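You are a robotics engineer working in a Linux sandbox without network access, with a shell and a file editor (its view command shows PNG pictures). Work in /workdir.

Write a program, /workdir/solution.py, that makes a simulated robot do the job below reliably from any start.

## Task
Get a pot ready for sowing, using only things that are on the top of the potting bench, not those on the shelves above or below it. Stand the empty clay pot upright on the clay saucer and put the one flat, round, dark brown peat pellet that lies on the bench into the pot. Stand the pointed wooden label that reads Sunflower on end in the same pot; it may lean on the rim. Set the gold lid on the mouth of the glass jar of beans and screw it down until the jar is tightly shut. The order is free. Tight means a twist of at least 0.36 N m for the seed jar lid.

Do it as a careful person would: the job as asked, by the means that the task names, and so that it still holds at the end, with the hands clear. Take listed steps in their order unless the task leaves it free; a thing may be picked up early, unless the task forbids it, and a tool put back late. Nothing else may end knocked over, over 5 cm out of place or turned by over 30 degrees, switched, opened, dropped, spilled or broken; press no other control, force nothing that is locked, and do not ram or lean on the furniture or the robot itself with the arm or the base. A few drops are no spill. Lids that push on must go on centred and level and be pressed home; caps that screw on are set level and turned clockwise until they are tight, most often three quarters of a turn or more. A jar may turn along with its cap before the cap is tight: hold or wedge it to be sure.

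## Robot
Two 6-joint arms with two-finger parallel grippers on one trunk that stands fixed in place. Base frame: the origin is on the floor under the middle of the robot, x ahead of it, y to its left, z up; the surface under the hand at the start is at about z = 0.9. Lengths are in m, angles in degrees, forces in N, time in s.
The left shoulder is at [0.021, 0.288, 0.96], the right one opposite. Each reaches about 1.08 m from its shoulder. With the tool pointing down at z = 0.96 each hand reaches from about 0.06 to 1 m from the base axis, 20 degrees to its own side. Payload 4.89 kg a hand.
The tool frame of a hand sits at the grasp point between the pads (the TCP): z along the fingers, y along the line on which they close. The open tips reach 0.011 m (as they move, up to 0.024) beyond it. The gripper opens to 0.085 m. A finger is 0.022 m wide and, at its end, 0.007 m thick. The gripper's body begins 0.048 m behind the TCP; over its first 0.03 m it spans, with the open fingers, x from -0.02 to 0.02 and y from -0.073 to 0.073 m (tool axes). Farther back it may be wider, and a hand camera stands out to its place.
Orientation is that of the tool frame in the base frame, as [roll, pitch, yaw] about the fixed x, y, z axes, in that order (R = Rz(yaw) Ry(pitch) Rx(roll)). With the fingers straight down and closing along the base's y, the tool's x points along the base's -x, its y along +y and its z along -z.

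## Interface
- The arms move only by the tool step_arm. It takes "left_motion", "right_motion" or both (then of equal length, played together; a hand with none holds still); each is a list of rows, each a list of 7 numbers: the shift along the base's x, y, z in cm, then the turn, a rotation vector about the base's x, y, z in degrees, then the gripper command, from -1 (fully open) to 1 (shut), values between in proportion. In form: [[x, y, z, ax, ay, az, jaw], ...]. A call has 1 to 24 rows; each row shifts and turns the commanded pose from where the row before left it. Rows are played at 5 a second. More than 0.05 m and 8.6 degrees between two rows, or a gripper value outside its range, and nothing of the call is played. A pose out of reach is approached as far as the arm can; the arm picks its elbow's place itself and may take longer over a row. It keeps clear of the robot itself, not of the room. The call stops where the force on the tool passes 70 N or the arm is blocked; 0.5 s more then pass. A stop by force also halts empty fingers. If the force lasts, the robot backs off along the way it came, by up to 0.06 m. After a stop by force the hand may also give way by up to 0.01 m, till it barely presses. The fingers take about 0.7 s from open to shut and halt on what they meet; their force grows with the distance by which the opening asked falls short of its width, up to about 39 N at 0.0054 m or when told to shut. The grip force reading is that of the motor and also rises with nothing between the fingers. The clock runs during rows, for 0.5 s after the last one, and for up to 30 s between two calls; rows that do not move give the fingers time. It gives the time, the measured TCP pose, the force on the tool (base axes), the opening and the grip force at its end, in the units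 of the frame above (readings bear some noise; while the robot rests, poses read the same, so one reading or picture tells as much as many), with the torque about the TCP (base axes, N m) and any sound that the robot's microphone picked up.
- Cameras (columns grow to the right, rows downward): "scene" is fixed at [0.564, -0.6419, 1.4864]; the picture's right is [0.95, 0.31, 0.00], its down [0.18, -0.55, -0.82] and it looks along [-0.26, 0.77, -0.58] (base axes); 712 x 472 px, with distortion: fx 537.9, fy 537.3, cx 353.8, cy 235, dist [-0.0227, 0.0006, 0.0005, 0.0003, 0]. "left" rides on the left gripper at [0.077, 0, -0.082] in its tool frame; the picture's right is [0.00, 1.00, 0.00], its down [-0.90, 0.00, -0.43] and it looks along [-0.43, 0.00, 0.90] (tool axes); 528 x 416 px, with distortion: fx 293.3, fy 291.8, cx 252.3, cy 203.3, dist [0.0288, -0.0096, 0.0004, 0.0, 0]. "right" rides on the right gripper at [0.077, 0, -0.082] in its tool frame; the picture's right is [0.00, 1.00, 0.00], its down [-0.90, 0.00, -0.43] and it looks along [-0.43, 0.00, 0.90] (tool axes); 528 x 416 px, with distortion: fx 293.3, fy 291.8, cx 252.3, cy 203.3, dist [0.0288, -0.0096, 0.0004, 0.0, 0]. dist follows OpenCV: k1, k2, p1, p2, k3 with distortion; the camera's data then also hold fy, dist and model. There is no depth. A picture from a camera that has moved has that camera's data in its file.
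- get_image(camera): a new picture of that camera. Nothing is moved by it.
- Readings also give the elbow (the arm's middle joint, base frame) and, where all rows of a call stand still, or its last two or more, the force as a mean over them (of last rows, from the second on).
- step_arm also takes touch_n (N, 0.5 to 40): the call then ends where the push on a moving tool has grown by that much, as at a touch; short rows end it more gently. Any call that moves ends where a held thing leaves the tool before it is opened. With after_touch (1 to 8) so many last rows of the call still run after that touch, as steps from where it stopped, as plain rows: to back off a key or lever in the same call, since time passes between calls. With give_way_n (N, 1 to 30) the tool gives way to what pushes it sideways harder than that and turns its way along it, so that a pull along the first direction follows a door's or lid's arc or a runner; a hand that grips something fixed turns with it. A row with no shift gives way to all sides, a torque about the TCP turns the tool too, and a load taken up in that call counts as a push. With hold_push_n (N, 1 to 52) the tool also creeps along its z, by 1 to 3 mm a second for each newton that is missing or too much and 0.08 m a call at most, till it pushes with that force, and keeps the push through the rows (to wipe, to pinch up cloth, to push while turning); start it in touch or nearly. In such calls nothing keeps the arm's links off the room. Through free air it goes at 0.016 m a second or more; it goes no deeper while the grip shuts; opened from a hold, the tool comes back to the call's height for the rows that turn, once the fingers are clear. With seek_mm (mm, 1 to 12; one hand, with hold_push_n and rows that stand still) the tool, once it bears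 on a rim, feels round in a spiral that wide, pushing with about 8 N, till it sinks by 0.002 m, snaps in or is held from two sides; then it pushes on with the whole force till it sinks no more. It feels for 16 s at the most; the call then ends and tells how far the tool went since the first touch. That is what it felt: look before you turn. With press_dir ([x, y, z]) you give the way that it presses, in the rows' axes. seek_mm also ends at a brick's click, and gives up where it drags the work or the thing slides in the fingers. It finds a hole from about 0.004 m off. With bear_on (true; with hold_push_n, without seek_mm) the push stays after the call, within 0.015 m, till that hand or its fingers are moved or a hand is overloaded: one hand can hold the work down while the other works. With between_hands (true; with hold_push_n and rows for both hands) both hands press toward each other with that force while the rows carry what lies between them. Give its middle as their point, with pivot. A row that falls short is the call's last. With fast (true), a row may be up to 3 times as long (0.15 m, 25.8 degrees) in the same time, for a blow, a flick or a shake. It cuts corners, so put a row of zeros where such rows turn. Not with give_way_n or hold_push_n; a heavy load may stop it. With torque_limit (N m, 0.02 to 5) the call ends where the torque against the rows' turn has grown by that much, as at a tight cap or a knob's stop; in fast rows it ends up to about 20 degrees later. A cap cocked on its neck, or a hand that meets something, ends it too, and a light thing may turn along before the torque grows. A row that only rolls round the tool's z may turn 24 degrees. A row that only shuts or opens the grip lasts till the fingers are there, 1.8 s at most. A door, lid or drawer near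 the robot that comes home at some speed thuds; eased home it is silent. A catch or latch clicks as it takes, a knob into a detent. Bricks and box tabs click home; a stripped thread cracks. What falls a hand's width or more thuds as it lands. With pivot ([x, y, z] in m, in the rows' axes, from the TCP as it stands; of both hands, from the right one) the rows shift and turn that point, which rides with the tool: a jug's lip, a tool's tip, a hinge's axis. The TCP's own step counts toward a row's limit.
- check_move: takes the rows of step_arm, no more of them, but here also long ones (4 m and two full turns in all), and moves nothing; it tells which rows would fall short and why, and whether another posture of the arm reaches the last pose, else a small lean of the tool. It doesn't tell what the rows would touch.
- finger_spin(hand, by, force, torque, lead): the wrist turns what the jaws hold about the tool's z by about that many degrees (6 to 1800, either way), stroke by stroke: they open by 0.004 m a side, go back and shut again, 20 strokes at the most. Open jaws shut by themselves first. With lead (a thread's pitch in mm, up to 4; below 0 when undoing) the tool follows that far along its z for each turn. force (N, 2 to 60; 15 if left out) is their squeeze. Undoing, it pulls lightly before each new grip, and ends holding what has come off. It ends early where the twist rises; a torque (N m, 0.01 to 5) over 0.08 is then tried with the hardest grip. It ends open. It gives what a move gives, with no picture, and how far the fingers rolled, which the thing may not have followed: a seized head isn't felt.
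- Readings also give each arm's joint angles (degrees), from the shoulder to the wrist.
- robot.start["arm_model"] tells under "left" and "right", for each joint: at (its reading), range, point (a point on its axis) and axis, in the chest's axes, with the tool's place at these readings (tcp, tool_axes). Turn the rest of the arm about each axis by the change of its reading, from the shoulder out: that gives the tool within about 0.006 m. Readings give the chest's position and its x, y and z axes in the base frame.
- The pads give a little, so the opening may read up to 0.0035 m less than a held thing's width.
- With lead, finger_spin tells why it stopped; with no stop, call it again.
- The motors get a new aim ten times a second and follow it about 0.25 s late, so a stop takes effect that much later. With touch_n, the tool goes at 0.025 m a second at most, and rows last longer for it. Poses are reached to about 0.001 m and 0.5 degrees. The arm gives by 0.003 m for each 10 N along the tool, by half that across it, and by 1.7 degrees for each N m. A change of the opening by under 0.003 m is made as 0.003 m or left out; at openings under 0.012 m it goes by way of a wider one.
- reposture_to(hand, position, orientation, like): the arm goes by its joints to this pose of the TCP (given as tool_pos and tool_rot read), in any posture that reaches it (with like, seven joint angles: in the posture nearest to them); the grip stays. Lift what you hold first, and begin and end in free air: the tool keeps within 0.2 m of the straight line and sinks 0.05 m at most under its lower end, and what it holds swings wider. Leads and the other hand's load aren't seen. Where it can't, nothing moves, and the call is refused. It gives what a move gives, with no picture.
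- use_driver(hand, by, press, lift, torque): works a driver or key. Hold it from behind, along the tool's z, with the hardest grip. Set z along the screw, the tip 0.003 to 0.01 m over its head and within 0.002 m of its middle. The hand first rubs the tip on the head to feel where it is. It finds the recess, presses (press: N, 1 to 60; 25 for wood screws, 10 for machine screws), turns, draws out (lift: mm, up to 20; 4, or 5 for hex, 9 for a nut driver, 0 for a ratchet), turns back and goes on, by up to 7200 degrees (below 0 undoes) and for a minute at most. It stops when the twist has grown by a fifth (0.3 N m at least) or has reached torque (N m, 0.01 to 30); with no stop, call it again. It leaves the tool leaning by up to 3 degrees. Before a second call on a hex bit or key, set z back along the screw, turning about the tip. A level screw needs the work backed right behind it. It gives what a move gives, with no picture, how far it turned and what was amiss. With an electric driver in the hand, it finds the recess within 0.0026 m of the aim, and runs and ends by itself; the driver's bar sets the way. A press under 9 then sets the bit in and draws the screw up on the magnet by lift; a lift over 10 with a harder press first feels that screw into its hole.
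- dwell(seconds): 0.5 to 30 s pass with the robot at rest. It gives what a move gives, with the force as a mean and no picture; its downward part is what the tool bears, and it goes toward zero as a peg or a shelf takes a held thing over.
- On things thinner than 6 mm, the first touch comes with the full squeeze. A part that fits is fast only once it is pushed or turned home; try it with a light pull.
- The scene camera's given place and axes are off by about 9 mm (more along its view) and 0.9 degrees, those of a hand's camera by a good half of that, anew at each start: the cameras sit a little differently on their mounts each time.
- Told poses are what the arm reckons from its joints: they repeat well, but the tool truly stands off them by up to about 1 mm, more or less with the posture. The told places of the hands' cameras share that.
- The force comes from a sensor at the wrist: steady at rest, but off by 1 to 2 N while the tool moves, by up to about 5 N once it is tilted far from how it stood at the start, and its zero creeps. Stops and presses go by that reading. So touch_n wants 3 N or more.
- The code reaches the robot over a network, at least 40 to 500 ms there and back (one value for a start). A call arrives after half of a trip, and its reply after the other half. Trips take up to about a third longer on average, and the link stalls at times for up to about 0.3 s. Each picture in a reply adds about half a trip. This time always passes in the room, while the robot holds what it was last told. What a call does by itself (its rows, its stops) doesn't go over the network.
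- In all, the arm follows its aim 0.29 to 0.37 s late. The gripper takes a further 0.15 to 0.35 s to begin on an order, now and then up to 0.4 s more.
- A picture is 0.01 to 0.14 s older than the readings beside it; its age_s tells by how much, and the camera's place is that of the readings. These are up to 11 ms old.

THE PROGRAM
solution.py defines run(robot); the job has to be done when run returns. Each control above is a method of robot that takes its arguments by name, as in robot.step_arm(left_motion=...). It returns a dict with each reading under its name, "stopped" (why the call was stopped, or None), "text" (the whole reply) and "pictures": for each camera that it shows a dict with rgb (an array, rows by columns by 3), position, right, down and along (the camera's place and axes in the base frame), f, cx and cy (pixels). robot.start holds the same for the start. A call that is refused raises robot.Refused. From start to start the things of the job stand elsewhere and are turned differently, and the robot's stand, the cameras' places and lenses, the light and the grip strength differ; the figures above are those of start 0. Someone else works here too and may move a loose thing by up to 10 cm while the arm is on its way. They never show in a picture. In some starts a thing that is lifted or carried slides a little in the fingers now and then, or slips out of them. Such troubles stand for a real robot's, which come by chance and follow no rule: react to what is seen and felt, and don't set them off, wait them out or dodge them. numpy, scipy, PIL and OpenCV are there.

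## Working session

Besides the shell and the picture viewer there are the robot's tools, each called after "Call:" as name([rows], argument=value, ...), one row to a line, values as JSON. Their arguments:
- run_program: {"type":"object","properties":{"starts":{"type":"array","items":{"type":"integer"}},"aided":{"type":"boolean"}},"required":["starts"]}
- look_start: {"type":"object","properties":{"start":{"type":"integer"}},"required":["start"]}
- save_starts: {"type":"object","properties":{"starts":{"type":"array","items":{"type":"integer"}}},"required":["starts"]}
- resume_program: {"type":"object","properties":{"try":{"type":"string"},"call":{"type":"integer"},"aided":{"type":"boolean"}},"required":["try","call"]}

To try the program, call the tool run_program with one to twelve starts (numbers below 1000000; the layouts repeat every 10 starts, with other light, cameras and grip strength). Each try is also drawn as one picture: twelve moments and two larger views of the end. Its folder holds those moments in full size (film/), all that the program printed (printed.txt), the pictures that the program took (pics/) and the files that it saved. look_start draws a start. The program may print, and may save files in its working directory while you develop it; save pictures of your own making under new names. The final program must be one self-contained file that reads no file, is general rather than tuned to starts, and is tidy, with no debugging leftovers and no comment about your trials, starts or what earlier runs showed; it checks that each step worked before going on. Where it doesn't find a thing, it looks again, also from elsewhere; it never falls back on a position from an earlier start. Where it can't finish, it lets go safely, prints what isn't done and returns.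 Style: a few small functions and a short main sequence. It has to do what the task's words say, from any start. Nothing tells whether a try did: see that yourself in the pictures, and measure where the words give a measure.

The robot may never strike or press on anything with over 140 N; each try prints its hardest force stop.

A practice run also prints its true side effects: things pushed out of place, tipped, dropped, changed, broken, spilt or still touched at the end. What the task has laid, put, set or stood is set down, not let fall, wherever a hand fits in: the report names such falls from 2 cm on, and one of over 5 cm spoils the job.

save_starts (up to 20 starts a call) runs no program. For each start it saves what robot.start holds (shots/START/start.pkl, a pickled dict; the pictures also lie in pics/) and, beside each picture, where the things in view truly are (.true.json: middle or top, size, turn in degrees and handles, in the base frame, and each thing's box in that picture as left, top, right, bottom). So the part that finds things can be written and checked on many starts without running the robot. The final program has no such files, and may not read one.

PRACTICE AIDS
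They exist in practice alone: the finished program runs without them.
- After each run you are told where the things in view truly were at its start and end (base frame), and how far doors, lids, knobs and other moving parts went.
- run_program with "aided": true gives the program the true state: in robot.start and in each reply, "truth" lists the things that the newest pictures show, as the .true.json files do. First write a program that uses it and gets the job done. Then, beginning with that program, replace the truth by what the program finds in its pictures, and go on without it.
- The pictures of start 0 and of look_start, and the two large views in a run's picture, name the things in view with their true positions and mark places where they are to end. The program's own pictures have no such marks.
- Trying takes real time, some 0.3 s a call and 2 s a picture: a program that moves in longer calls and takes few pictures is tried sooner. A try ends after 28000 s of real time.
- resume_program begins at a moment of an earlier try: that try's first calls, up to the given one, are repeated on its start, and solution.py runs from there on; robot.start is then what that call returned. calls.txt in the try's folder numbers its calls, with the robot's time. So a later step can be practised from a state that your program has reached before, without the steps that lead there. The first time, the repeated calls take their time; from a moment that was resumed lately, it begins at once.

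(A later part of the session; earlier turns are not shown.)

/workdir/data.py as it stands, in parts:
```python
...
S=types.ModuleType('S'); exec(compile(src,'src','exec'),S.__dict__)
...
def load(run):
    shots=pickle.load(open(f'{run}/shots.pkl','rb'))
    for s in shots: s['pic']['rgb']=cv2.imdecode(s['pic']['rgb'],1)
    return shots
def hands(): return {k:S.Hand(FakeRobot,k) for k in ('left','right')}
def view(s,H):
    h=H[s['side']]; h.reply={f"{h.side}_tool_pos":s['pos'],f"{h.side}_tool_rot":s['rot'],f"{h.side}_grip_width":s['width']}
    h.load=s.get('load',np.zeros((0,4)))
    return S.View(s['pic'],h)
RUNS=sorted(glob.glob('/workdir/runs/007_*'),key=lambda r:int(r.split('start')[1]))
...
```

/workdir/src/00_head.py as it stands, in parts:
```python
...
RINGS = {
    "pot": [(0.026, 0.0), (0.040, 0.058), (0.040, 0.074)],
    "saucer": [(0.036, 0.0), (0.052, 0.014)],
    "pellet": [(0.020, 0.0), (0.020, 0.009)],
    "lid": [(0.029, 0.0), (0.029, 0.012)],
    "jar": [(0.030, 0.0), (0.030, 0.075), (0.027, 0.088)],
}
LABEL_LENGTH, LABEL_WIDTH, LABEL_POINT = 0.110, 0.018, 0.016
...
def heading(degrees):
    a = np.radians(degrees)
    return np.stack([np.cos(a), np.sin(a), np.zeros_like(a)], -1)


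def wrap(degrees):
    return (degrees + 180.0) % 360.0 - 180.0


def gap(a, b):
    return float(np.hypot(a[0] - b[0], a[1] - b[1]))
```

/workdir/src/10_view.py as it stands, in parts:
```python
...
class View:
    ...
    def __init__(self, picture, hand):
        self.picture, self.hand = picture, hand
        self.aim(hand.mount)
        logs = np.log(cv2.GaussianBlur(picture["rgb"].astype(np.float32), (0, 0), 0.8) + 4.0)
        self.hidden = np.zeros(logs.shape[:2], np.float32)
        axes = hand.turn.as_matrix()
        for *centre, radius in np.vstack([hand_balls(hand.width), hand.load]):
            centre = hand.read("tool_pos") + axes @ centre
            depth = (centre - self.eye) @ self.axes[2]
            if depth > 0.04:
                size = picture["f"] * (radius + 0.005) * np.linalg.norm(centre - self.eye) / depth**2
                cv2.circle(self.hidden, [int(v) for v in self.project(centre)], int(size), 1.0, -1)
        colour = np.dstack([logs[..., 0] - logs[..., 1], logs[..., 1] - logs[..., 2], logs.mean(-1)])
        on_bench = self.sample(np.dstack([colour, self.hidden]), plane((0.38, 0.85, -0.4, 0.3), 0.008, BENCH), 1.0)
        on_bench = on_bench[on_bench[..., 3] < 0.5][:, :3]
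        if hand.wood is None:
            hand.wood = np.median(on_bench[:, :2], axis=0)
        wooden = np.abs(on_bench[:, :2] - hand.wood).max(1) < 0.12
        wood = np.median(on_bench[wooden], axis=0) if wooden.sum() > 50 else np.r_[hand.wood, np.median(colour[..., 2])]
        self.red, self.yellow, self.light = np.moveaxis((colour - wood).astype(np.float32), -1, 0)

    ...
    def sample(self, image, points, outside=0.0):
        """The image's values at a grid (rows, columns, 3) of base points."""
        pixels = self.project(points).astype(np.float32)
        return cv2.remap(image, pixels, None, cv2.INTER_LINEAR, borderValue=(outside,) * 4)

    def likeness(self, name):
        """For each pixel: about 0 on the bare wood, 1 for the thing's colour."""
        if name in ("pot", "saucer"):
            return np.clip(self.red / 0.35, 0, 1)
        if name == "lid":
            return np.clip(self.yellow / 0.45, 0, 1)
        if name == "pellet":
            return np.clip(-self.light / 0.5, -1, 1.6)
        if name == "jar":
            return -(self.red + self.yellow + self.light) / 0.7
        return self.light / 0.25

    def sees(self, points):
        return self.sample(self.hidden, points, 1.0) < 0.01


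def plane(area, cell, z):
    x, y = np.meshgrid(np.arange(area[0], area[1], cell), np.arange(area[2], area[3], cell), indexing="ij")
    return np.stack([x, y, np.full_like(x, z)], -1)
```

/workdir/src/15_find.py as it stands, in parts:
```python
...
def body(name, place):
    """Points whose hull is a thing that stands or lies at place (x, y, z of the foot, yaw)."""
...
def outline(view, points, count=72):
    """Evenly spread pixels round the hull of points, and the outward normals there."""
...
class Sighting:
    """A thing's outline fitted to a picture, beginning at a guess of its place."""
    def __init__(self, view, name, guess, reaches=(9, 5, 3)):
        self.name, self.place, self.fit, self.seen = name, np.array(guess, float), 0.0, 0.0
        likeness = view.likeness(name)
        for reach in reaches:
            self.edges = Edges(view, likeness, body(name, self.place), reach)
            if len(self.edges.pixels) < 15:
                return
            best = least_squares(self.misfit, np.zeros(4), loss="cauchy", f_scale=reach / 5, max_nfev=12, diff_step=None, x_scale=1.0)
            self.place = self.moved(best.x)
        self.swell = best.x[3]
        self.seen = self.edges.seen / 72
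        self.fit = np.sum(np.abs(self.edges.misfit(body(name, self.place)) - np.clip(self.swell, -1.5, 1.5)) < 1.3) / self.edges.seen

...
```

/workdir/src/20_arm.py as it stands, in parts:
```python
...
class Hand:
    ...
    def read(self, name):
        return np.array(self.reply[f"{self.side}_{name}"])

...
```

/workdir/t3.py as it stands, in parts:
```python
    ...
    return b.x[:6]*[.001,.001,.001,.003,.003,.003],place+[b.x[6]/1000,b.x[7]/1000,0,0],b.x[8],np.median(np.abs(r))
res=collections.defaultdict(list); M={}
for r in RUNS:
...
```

View /workdir/view/a.png

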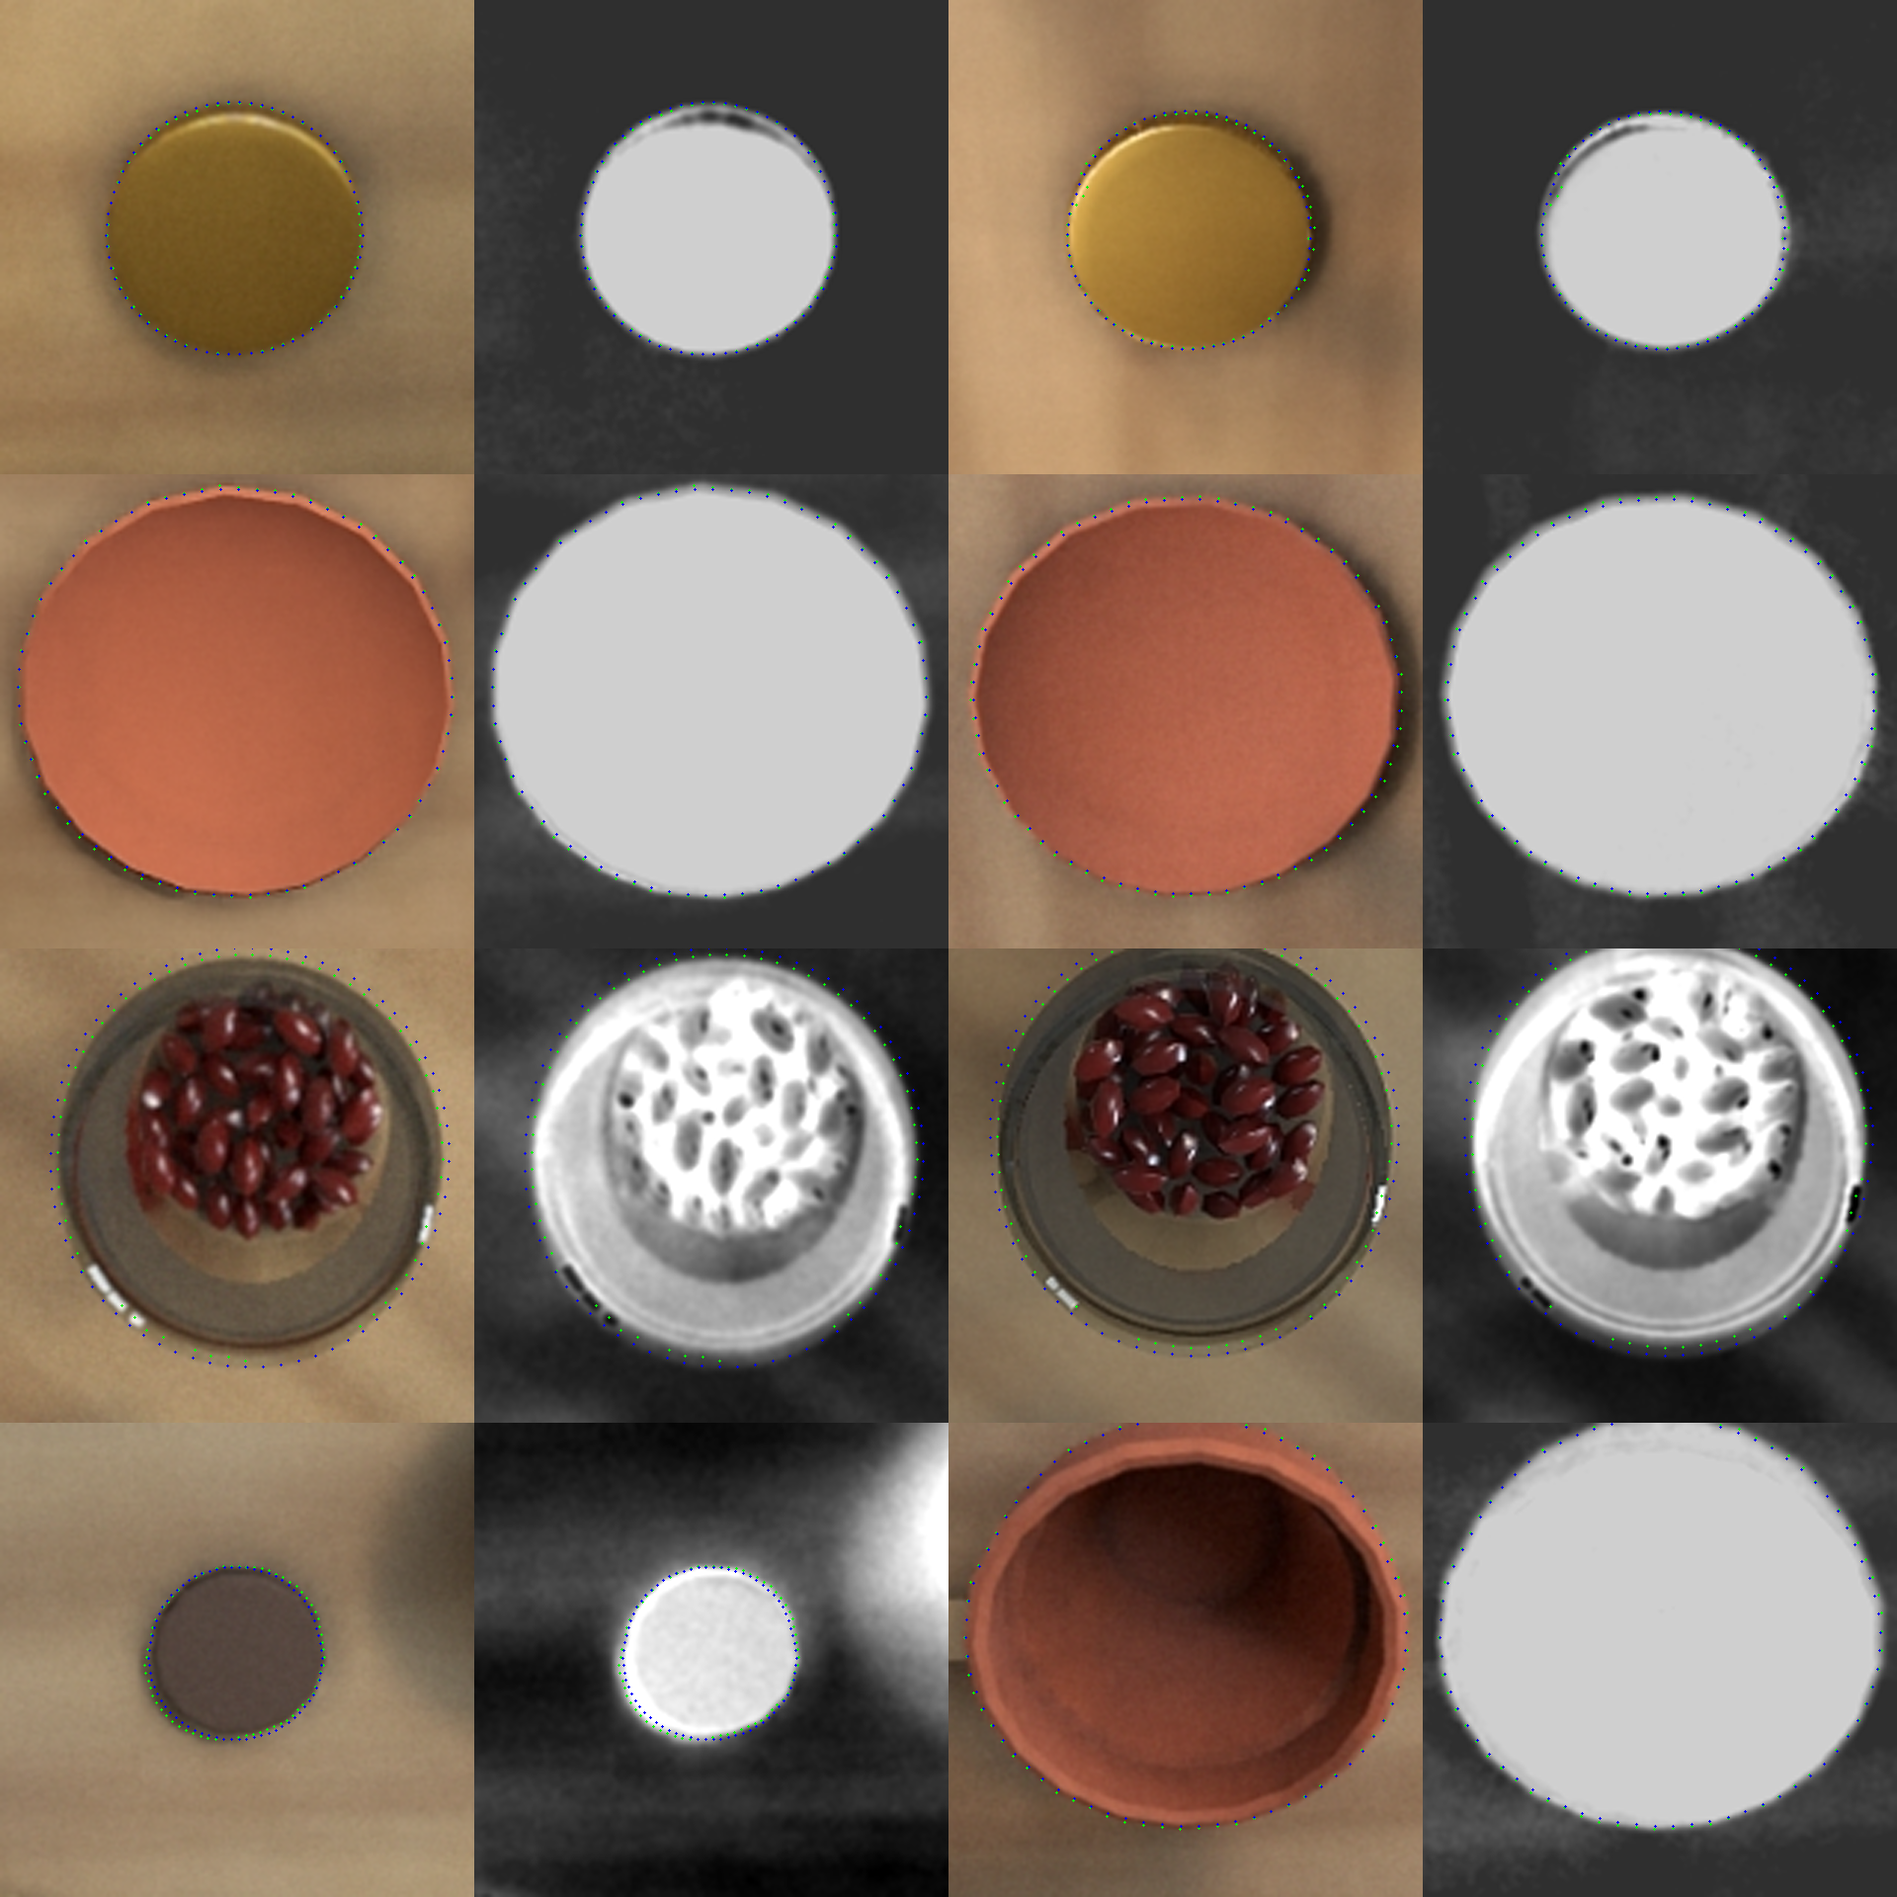

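```bash
cd /workdir && python3 - <<'E'
p='/workdir/src/10_view.py'
s=open(p).read()
s=s.replace('''return np.clip(self.red / 0.35, 0, 1)''','''return np.maximum(self.red / 0.35, 0) * np.exp(self.light * P[0])''')
s=s.replace('''return np.clip(self.yellow / 0.45, 0, 1)''','''return np.maximum(self.yellow / 0.35, 0) * np.exp(self.light * P[1])''')
s+='\nP=[1,1]\n'
open(p,'w').write(s)
p='/workdir/src/00_head.py'
s=open(p).read()
s=s.replace('"jar": [(0.030, 0.0), (0.030, 0.075), (0.027, 0.088)]','"jar": [(0.029, 0.0), (0.029, 0.072), (0.026, 0.087)]')
open(p,'w').write(s)
E
sed -i 's/^res=collections.defaultdict(list); M={}/import sys\nS.P[:]=[float(sys.argv[1])]*2\nres=collections.defaultdict(list); M={}/' t3.py
python3 t3.py 1.0 > o1.txt & python3 t3.py 1.5 > o2.txt; wait; cat o1.txt; tail -n 42 o2.txt
```

```text
_start1 left [-0.32  5.61 -3.15] [-0.44  0.57 -0.02] [0.71 0.61] -0.43 0.23
_start1 right [-0.31 -1.05 -5.94] [ 0.02 -0.07 -0.01] [-0.01 -0.79] -0.34 0.21
_start2 left [-1.69  4.56  8.93] [ 0.38  0.53 -0.85] [ 0.29 -1.63] -0.81 0.32
_start2 right [ 0.19 -5.17  0.91] [ 0.04 -0.44  0.33] [-0.82  0.18] -0.23 0.24
_start3 left [-4.13  1.67  3.98] [ 0.32 -0.16  0.45] [-0.23 -1.1 ] -0.67 0.27
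_start3 right [-2.6   2.25  6.81] [ 0.4  -0.23 -0.38] [-1.   -0.56] 0.03 0.31
_start4 left [-4.09  0.84 -1.  ] [-0.3  -0.16 -0.27] [-0.75  0.11] -0.46 0.24
_start4 right [ 8.08 -1.07 -8.55] [ 0.21  0.04 -0.24] [0.17 0.41] 0.28 0.08
_start5 left [4.98 1.15 8.49] [ 0.12 -0.22 -0.2 ] [0.08 0.08] -0.51 0.24
_start5 right [ 5.38 -1.82 -4.06] [ 0.    0.13 -0.45] [-0.48  0.91] -0.87 0.19
_start6 left [ 0.56  0.54 -1.19] [ 0.25  0.06 -0.22] [-0.44 -0.33] -0.6 0.3
_start6 right [-2.49 -0.92 -0.22] [-0.12 -0.25  0.22] [0.33 0.33] -0.64 0.25
_start7 left [-2.8   0.45 -3.6 ] [ 0.02 -0.66 -0.16] [-0.05  0.34] -0.46 0.24
_start7 right [-0.15 -4.86 -0.01] [ 0.23 -0.23 -0.4 ] [-0.52 -0.56] -0.42 0.3
_start8 left [2.64 3.94 5.22] [-0.24  0.17  0.15] [-0.17 -0.34] -0.49 0.27
_start8 right [ 1.   -4.19  6.15] [ 0.92 -0.16  0.37] [-0.64  0.82] -0.34 0.31
_start9 left [-1.94  3.41  2.82] [ 0.2   0.36 -0.32] [1.25 0.37] -0.48 0.26
_start9 right [ 3.67 10.24 -5.17] [ 0.19 -0.11 -0.48] [-0.15 -0.98] 0.92 0.15
start10 left [6.51 0.96 8.04] [0.3  0.87 0.99] [1.33 0.53] -0.48 0.23
start10 right [  2.66   1.39 -10.07] [ 0.65 -0.36  0.34] [-1.08 -0.54] 1.43 0.08
start11 left [-5.33 -5.34 -2.39] [ 0.24 -0.27 -0.01] [ 0.06 -0.49] -0.53 0.21
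start11 right [-1.41  3.17 -6.04] [-0.29  0.19 -0.65] [-1.21  0.47] 0.05 0.21
start12 left [ 4.86 -1.04 -7.33] [-0.31 -0.07 -0.69] [-0.27  0.06] -0.59 0.23
start12 right [-1.97 -2.29 -3.29] [ 0.24 -0.16 -0.59] [ 0.68 -0.51] -0.54 0.24
lid
[[ 0.82  1.   -1.21 -1.23 -1.85 -0.  ]
 [ 0.93  1.   -0.83 -0.68 -1.11  0.  ]
 [ 0.99  1.   -0.52 -0.04  0.08  0.  ]
 [ 1.    1.   -0.28  1.1   0.49  0.  ]
 [ 1.    1.   -0.06  1.88  1.44  0.  ]]
jar
[[ 0.22  1.   -0.26 -1.81 -5.93  0.  ]
 [ 0.31  1.    0.07 -0.64 -1.74  0.  ]
 [ 0.38  1.    0.36  0.38 -0.12  0.  ]
 [ 0.43  1.    0.92  2.3   1.1   0.  ]
 [ 0.47  1.    1.9   6.1   3.36  0.  ]]
jartop
[[ 0.58  1.   -1.45 -2.24 -2.42  0.  ]
 [ 0.78  1.   -1.35 -2.13 -1.91  0.  ]
 [ 0.88  1.   -1.03 -1.04 -0.65  0.  ]
 [ 0.97  1.   -0.08 -0.48  0.23  0.  ]
 [ 0.99  1.    0.03  0.08  0.42  0.  ]]
pot
[[ 0.72  0.81 -1.7  -2.94 -1.38  0.  ]
 [ 0.86  1.   -1.56 -1.33 -0.95  0.  ]
 [ 0.95  1.   -0.75 -0.29 -0.08  0.  ]
 [ 1.    1.    0.77  0.65  0.95  0.  ]
 [ 1.    1.    1.27  1.18  1.52  0.  ]]
saucer
[[ 1.    0.85 -1.75 -2.04 -1.07  0.  ]
 [ 1.    0.97 -1.29 -1.19 -0.88  0.  ]
 [ 1.    1.   -0.67 -0.4  -0.17  0.  ]
 [ 1.    1.    0.41  0.33  0.87  0.  ]
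 [ 1.    1.    1.7   0.82  1.08  0.  ]]
pellet
[[ 0.43  0.68 -1.84 -1.76 -4.38  0.  ]
 [ 0.62  1.   -0.95 -0.71 -2.31  0.  ]
 [ 0.76  1.   -0.27  0.24 -0.84  0.  ]
 [ 0.92  1.    1.83  1.75  0.45  0.  ]
 [ 1.    1.    2.13  2.92  2.34  0.  ]]
label
[[ 0.93  0.94 -0.28 -2.2  -1.2  -0.56]
 [ 0.97  1.   -0.12 -1.1  -0.96 -0.4 ]
 [ 1.    1.    0.16 -0.23 -0.12 -0.01]
 [ 1.    1.    0.41  0.61  0.56  0.08]
 [ 1.    1.    0.96  0.96  0.83  0.25]]
lid
[[ 0.85  1.   -1.42 -1.5  -1.79 -0.  ]
 [ 0.97  1.   -1.23 -0.72 -1.04 -0.  ]
 [ 1.    1.   -0.81 -0.1   0.07  0.  ]
 [ 1.    1.   -0.47  1.07  0.53  0.  ]
 [ 1.    1.   -0.3   1.7   1.48  0.  ]]
jar
[[ 0.25  1.   -0.48 -1.95 -5.64  0.  ]
 [ 0.31  1.   -0.23 -0.74 -1.61  0.  ]
 [ 0.38  1.    0.05  0.15 -0.12  0.  ]
 [ 0.44  1.    0.36  1.75  1.04  0.  ]
 [ 0.49  1.    1.72  5.54  2.93  0.  ]]
jartop
[[ 0.58  1.   -1.52 -2.04 -2.21  0.  ]
 [ 0.84  1.   -1.47 -1.93 -1.6   0.  ]
 [ 0.89  1.   -1.3  -0.91 -0.45  0.  ]
 [ 0.98  1.   -0.3  -0.3   0.36  0.  ]
 [ 0.99  1.   -0.22  0.14  0.57  0.  ]]
pot
[[ 0.63  0.81 -1.87 -3.02 -1.29  0.  ]
 [ 0.72  1.   -1.53 -1.51 -0.79  0.  ]
 [ 0.97  1.   -0.96 -0.49 -0.02  0.  ]
 [ 1.    1.    0.58  0.43  0.97  0.  ]
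 [ 1.    1.    1.09  1.09  1.57  0.  ]]
saucer
[[ 0.98  0.85 -1.92 -2.17 -0.95  0.  ]
 [ 1.    0.97 -1.43 -1.42 -0.71  0.  ]
 [ 1.    1.   -0.86 -0.63 -0.03  0.  ]
 [ 1.    1.    0.22  0.16  0.93  0.  ]
 [ 1.    1.    1.55  0.57  1.22  0.  ]]
pellet
[[ 0.43  0.67 -1.9  -1.9  -4.49  0.  ]
 [ 0.62  1.   -0.99 -0.82 -2.39  0.  ]
 [ 0.76  1.   -0.31  0.16 -0.91  0.  ]
 [ 0.92  1.    1.82  1.71  0.44  0.  ]
 [ 1.    1.    2.12  2.63  2.52  0.  ]]
label
[[ 0.92  0.94 -0.45 -2.34 -1.28 -0.56]
 [ 0.96  1.   -0.13 -1.16 -0.98 -0.41]
 [ 1.    1.    0.12 -0.35 -0.18 -0.03]
 [ 1.    1.    0.41  0.46  0.53  0.09]
 [ 1.    1.    0.95  1.05  0.81  0.32]]
```

```bash
cd /workdir && python3 - <<'E'
p='/workdir/src/10_view.py'
s=open(p).read()
a=s.index('    def likeness'); b=s.index('    def sees')
s=s[:a]+'''    def likeness(self, name):
        """For each pixel: about 0 on the bare wood, 1 or more for the thing's colour."""
        if name in ("pot", "saucer", "beans"):
            return np.clip(self.red / 0.3, 0, 1.5)
        if name == "lid":
            return np.clip(self.yellow / 0.35, 0, 2) * (self.red > -0.2)
        if name == "pellet":
            return np.clip(-self.light / 0.5, -1, 1.6)
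        if name == "jar":
            return np.clip(-(self.red + self.yellow + self.light) / 0.7, -1, 1.5)
        return np.clip(self.light / 0.25, -4, 3)

'''+s[b:]
s=s.replace('\nP=[1,1]\n','')
s=s.replace('''        colour = np.dstack([logs''','''        self.hidden[-22:] = 1.0
        colour = np.dstack([logs''')
open(p,'w').write(s)
p='/workdir/src/00_head.py'
s=open(p).read()
s=s.replace('''(0.026, 0.087)],\n''','''(0.026, 0.087)],\n    "beans": [(0.025, 0.004), (0.025, 0.028)],\n''')
open(p,'w').write(s)
p='/workdir/src/15_find.py'
s=open(p).read()
s=s.replace('''        likeness = view.likeness(name)
''','''        likeness = view.likeness(name)
        if name in ("pot", "saucer", "lid"):
            likeness = likeness * np.exp(view.light)       # weighted by brightness, shadows do not shift a colour's edge
''')
s+='''

def stencils(name, cell):
    """Pairs of masks for a thing seen from above, its face and its surroundings, each with its yaw."""
    x, y = np.mgrid[-0.07:0.0701:cell, -0.07:0.0701:cell]
    if name != "label":
        beyond = np.hypot(x, y) - RINGS[name][-1][0]
        return [(beyond < -0.002, (beyond > 0.003) & (beyond < 0.012), 0.0)]
    pairs = []
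    for yaw in range(0, 180, 6):
        along, across = np.abs(np.tensordot(heading(yaw + np.array([0.0, 90.0]))[:, :2], [x, y], 1))
        beyond = np.maximum(along - LABEL_LENGTH / 2, across - LABEL_WIDTH / 2)
        pairs.append((beyond < -0.001, (beyond > 0.001) & (beyond < 0.007), yaw))
    return pairs


def candidates(view, name, area, foot, count):
    """The places in an area where a picture is most like a thing."""
    cell = 0.0025
    points = plane((area[0] - 0.07, area[1] + 0.07, area[2] - 0.07, area[3] + 0.07), cell, foot + top_of(name))
    seen = view.sees(points).astype(np.float32)
    likeness = view.sample(view.likeness(name), points)
    if name in ("label", "pellet"):
        seen *= view.sample(np.maximum(np.abs(view.red), np.abs(view.yellow)), points) < 0.22
    elif name == "beans":
        likeness = np.minimum(likeness, view.sample(-view.light / 0.5, points)).clip(0, 0.8)
    else:
        likeness = np.minimum(likeness, 1.0)
    scores, yaws = [], []
    for face, around, yaw in stencils(name, cell):
        shares = [cv2.filter2D(seen, -1, mask / mask.sum()) for mask in (face, around)]
        means = [cv2.filter2D(likeness * seen, -1, mask / mask.sum()) / (share + 0.02) for mask, share in zip((face, around), shares)]
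        scores.append((means[0] - means[1]) * (shares[0] > 0.6) * (shares[1] > 0.4))
        yaws.append(yaw)
    score, yaw = np.max(scores, 0), np.array(yaws)[np.argmax(scores, 0)]
    peaks = (score == ndimage.maximum_filter(score, 15)) & (score > 0.2)
    peaks &= (points[..., :2] > area[::2]).all(-1) & (points[..., :2] < area[1::2]).all(-1)
    order = np.argsort(-score[peaks])[:count]
    return [(np.array([x, y, foot, turn]), strength) for (x, y, _), turn, strength in zip(points[peaks][order], yaw[peaks][order], score[peaks][order])]


def top_of(name):
    return RINGS[name][-1][1] if name in RINGS else 0.003
'''
open(p,'w').write(s)
E
cat > t5.py <<'E'
from data import *
import collections,time,sys
np.set_printoptions(precision=2,suppress=True,linewidth=200)
def feats(v,n,place):
    px,nm=S.outline(v,S.body(n,place)); c=px.mean(0)
    ins=(c+(px-c)*np.array([.15,.35,.55,.75])[:,None,None]).astype(np.float32)
    out=(px+nm*np.array([5,7.])[:,None,None]).astype(np.float32)
    st=np.dstack([v.red,v.yellow,v.light,v.hidden])
    I=cv2.remap(st,ins,None,cv2.INTER_LINEAR,borderValue=(1,1,1,1)).reshape(-1,4); O=cv2.remap(st,out,None,cv2.INTER_LINEAR,borderValue=(1,1,1,1)).reshape(-1,4)
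    I=I[I[:,3]<.01]; O=O[O[:,3]<.01]
    if len(I)<20 or len(O)<10: return np.zeros(11)
    hp=cv2.remap(v.light-cv2.GaussianBlur(v.light,(0,0),2),ins,None,cv2.INTER_LINEAR)
    return np.r_[np.percentile(I[:,0],[15,50]),np.median(I[:,1]),np.median(I[:,2])-np.median(O[:,2]),np.subtract(*np.percentile(I[:,2],[90,10])),np.median(np.abs(hp))*10,np.mean(np.abs(O[:,:2]).max(1)<.15),np.median(I[:,2]),np.percentile(I[:,1],15),len(I)/288,len(O)/144]
rows=[]
t0=time.time()
for ri in range(int(sys.argv[1]),12,2):
    r=RUNS[ri]
    sh=load(r); H=hands()
    for k,s in enumerate(sh):
        v=view(s,H)
        if s['tag']!='survey' and k%3: continue
        for n in ('lid','saucer','pot','pellet','beans','label'):
            for g,sc in S.candidates(v,n,S.WORK_AREA,0.9,3 if n!='label' else 5):
                if n=='beans': G=None; p=g
                else:
                    G=max([S.Sighting(v,n,g+[0,0,0,d]) for d in ((0,180) if n=='label' else (0,))],key=lambda G:G.fit); p=G.place
                c=np.array(s['truth'][n if n!='beans' else 'jar'])
                rows.append((n,ri,k,s['tag']=='survey',S.gap(p,c),S.wrap(p[3]-c[3]),np.r_[sc,G.fit if G else 0,G.seen if G else 0,getattr(G,'swell',9) if G else 0,feats(v,n,p)],p))
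print(time.time()-t0)
pickle.dump(rows,open(f'rows{sys.argv[1]}.pkl','wb'))
E
export OMP_NUM_THREADS=1 OPENBLAS_NUM_THREADS=1; python3 t5.py 0 & python3 t5.py 1; wait
cat > t6.py <<'E'
import pickle,numpy as np
np.set_printoptions(precision=2,suppress=True,linewidth=200)
rows=pickle.load(open('rows0.pkl','rb'))+pickle.load(open('rows1.pkl','rb'))
print('sc fit seen swell | red15 red50 yel rel spread tex woodaround light yel15 nI nO')
for n in ('lid','saucer','pot','pellet','beans','label'):
    R=[r for r in rows if r[0]==n]
    T=np.array([r[6] for r in R if r[4]<0.025]); F=np.array([r[6] for r in R if r[4]>=0.025]).reshape(-1,15)
    print(n,len(T),len(F),'err',np.percentile([r[4] for r in R if r[4]<0.025],[50,95,100])*1000); print(np.percentile(T,[0,5,50,95,100],axis=0))
    if len(F): print(np.percentile(F,[0,5,50,95,100],axis=0))
E
python3 t6.py
```

```text
119.48191928863525
120.42680788040161
sc fit seen swell | red15 red50 yel rel spread tex woodaround light yel15 nI nO
lid 107 172 err [ 5.67 16.78 23.58]
[[ 0.34  0.    0.   -1.93 -0.23 -0.12  0.26 -0.63  0.04  0.    0.98 -0.71 -0.05  0.29  0.43]
 [ 0.72  0.25  0.13 -1.7  -0.02 -0.    0.39 -0.58  0.07  0.    1.   -0.66  0.34  0.49  0.46]
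 [ 0.94  1.    1.   -0.52  0.03  0.04  0.48 -0.35  0.16  0.05  1.   -0.41  0.46  1.    1.  ]
 [ 0.98  1.    1.    6.74  0.09  0.1   0.58  0.21  0.65  0.11  1.    0.02  0.55  1.    1.  ]
 [ 0.98  1.    1.    9.    0.1   0.11  0.63  0.84  1.08  0.17  1.    0.54  0.59  1.    1.  ]]
[[ 0.2   0.    0.   -2.39 -0.23 -0.17  0.02 -1.56  0.05  0.03  0.   -1.99 -0.04  0.62  0.4 ]
 [ 0.21  0.    0.    9.    0.    0.11  0.11 -1.3   0.18  0.06  0.   -1.82 -0.01  0.69  0.47]
 [ 0.33  0.    0.    9.    0.37  0.43  0.2  -0.57  0.56  0.17  0.5  -1.01  0.1   1.    0.9 ]
 [ 0.65  0.    0.    9.    0.79  0.91  0.46 -0.03  1.62  0.47  1.   -0.32  0.32  1.    1.  ]
 [ 0.83  1.    1.    9.    0.89  0.97  0.52  0.19  1.8   1.63  1.    0.09  0.42  1.    1.  ]]
saucer 113 299 err [ 5.6  19.8  23.03]
[[ 0.51  0.    0.   -2.81 -0.13  0.27 -0.05 -0.32  0.09  0.    0.67 -0.65 -0.22  0.16  0.38]
 [ 0.59  0.79  0.38 -2.58  0.33  0.35  0.   -0.14  0.15  0.02  0.92 -0.33 -0.02  0.38  0.43]
 [ 0.91  1.    1.   -0.31  0.37  0.38  0.03 -0.04  0.23  0.04  1.   -0.13  0.02  1.    1.  ]
 [ 0.95  1.    1.    2.11  0.39  0.41  0.06  0.21  0.37  0.08  1.   -0.04  0.04  1.    1.  ]
 [ 0.96  1.    1.    9.    0.4   0.43  0.09  0.38  1.5   0.14  1.    0.04  0.07  1.    1.  ]]
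[[ 0.2   0.    0.   -2.77 -0.24 -0.02 -0.15 -1.84  0.07  0.    0.   -1.77 -0.24  0.12  0.37]
 [ 0.22  0.    0.   -2.17 -0.07  0.01 -0.07 -1.41  0.24  0.04  0.24 -1.48 -0.19  0.55  0.41]
 [ 0.41  0.    0.    9.    0.02  0.36  0.03 -0.48  1.14  0.15  0.99 -0.54 -0.02  0.95  0.71]
 [ 0.86  0.77  1.    9.    0.42  0.74  0.26 -0.    1.58  0.47  1.   -0.09  0.11  1.    1.  ]
 [ 0.94  1.    1.    9.    0.7   0.89  0.46  0.18  1.95  0.8   1.    0.08  0.3   1.    1.  ]]
pot 71 301 err [ 6.32 20.76 24.46]
[[ 0.35  0.    0.   -2.85  0.06  0.3  -0.04 -1.84  0.77  0.    0.68 -1.78 -0.06  0.26  0.4 ]
 [ 0.6   0.    0.   -2.7   0.25  0.38 -0.01 -1.67  0.89  0.02  0.85 -1.65 -0.05  0.46  0.45]
 [ 0.84  0.94  1.   -0.13  0.37  0.47  0.06 -0.96  1.44  0.14  1.   -1.02 -0.01  1.    1.  ]
 [ 0.94  1.    1.    9.    0.41  0.8   0.36 -0.4   1.68  0.3   1.   -0.53  0.06  1.    1.  ]
 [ 0.95  1.    1.    9.    0.64  0.88  0.42 -0.32  1.78  0.42  1.   -0.41  0.23  1.    1.  ]]
[[ 0.2   0.    0.   -6.58 -0.18 -0.03 -0.11 -1.4   0.13  0.    0.61 -1.41 -0.23  0.38  0.38]
 [ 0.23  0.    0.   -1.72 -0.04  0.   -0.05 -0.75  0.21  0.02  0.73 -0.73 -0.18  0.67  0.47]
 [ 0.54  0.    0.    9.    0.02  0.32  0.02 -0.18  0.54  0.08  1.   -0.22 -0.01  0.94  0.72]
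 [ 0.9   0.68  1.    9.    0.38  0.41  0.14 -0.01  1.43  0.38  1.   -0.01  0.04  1.    1.  ]
 [ 0.94  1.    1.    9.    0.39  0.68  0.22  0.49  1.72  0.69  1.    0.24  0.13  1.    1.  ]]
pellet 126 558 err [ 5.8  19.66 24.87]
[[ 0.69  0.    0.   -2.09 -0.03  0.01 -0.13 -0.82  0.04  0.    0.4  -0.87 -0.16  0.12  0.35]
 [ 0.88  0.56  0.41 -1.6   0.01  0.03 -0.12 -0.65  0.05  0.04  0.94 -0.78 -0.14  0.65  0.52]
 [ 1.1   0.85  1.   -0.33  0.04  0.05 -0.1  -0.57  0.09  0.07  1.   -0.57 -0.11  1.    1.  ]
 [ 1.28  1.    1.    2.18  0.06  0.07 -0.08 -0.44  0.92  0.16  1.   -0.46 -0.09  1.    1.  ]
 [ 1.46  1.    1.    9.    0.33  0.37  0.01  0.19  1.76  0.39  1.   -0.21 -0.02  1.    1.  ]]
[[ 0.24  0.    0.   -2.67 -0.64 -0.45 -0.31 -2.26  0.    0.    0.   -2.18 -0.33  0.    0.  ]
 [ 0.42  0.    0.   -1.9  -0.16 -0.11 -0.22 -1.33  0.16  0.01  0.33 -1.84 -0.27  0.29  0.42]
 [ 0.7   0.21  0.72  2.24 -0.02  0.01 -0.04 -0.42  0.65  0.19  0.69 -0.86 -0.11  1.    1.  ]
 [ 1.06  0.54  1.    9.    0.14  0.33  0.08  0.    1.44  0.88  1.   -0.07  0.02  1.    1.  ]
 [ 1.38  0.86  1.   10.74  0.32  0.64  0.45  0.87  2.3   1.33  1.    0.23  0.43  1.    1.  ]]
beans 89 385 err [12.08 22.85 24.99]
[[ 0.44  0.    0.    0.   -0.02  0.15 -0.2  -1.14  0.54  0.14  0.72 -1.34 -0.27  0.6   0.53]
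 [ 0.51  0.    0.    0.   -0.    0.19 -0.18 -1.07  0.64  0.47  0.84 -1.3  -0.25  0.92  0.67]
 [ 0.65  0.    0.    0.    0.12  0.34 -0.1  -0.88  0.98  0.85  1.   -1.03 -0.2   1.    1.  ]
 [ 0.73  0.    0.    0.    0.29  0.65 -0.01 -0.63  1.28  1.3   1.   -0.79 -0.14  1.    1.  ]
 [ 0.75  0.    0.    0.    0.32  0.68  0.01 -0.54  1.39  1.53  1.   -0.76 -0.12  1.    1.  ]]
[[ 0.2   0.    0.    0.   -0.25 -0.02 -0.15 -1.54  0.05  0.02  0.   -1.86 -0.26  0.56  0.42]
 [ 0.22  0.    0.    0.   -0.01  0.05 -0.04 -1.04  0.14  0.04  0.22 -1.49 -0.18  0.75  0.49]
 [ 0.35  0.    0.    0.    0.19  0.39  0.07 -0.33  0.59  0.13  0.6  -0.64  0.    1.    1.  ]
 [ 0.59  0.    0.    0.    0.51  0.76  0.51 -0.04  1.43  0.64  1.   -0.23  0.36  1.    1.  ]
 [ 0.72  0.    0.    0.    0.8   0.97  0.63  0.25  1.96  1.34  1.    0.08  0.58  1.    1.  ]]
label 90 1050 err [ 5.58 21.09 24.68]
[[ 0.54  0.    0.   -1.81 -0.09 -0.08 -0.03  0.02  0.05  0.    0.53 -0.05 -0.06  0.2   0.38]
 [ 0.91  0.35  0.42 -1.18 -0.08 -0.07 -0.02  0.2   0.11  0.01  0.95  0.14 -0.05  0.58  0.49]
 [ 1.18  0.97  1.    0.   -0.05 -0.04  0.    0.34  0.28  0.5   1.    0.3  -0.01  1.    1.  ]
 [ 1.4   1.    1.    0.76 -0.03 -0.02  0.03  0.4   0.4   0.72  1.    0.41  0.02  1.    1.  ]
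 [ 1.75  1.    1.    9.   -0.02  0.2   0.04  0.47  0.54  0.76  1.    0.45  0.03  1.    1.  ]]
[[ 0.36  0.    0.   -2.73 -0.57 -0.36 -0.31 -1.36  0.03  0.    0.01 -1.68 -0.34  0.07  0.29]
 [ 0.58  0.    0.   -1.17 -0.18 -0.12 -0.21 -0.05  0.07  0.02  0.45 -0.41 -0.26  0.61  0.49]
 [ 0.93  0.24  0.71  0.   -0.02 -0.01 -0.01  0.1   0.18  0.06  0.84  0.03 -0.02  1.    0.83]
 [ 1.84  0.59  1.    9.    0.01  0.04  0.03  0.68  1.2   0.35  1.    0.31  0.01  1.    1.  ]
 [ 3.7   0.97  1.    9.    0.31  0.34  0.18  2.16  2.33  1.93  1.    0.68  0.04  1.    1.  ]]
```

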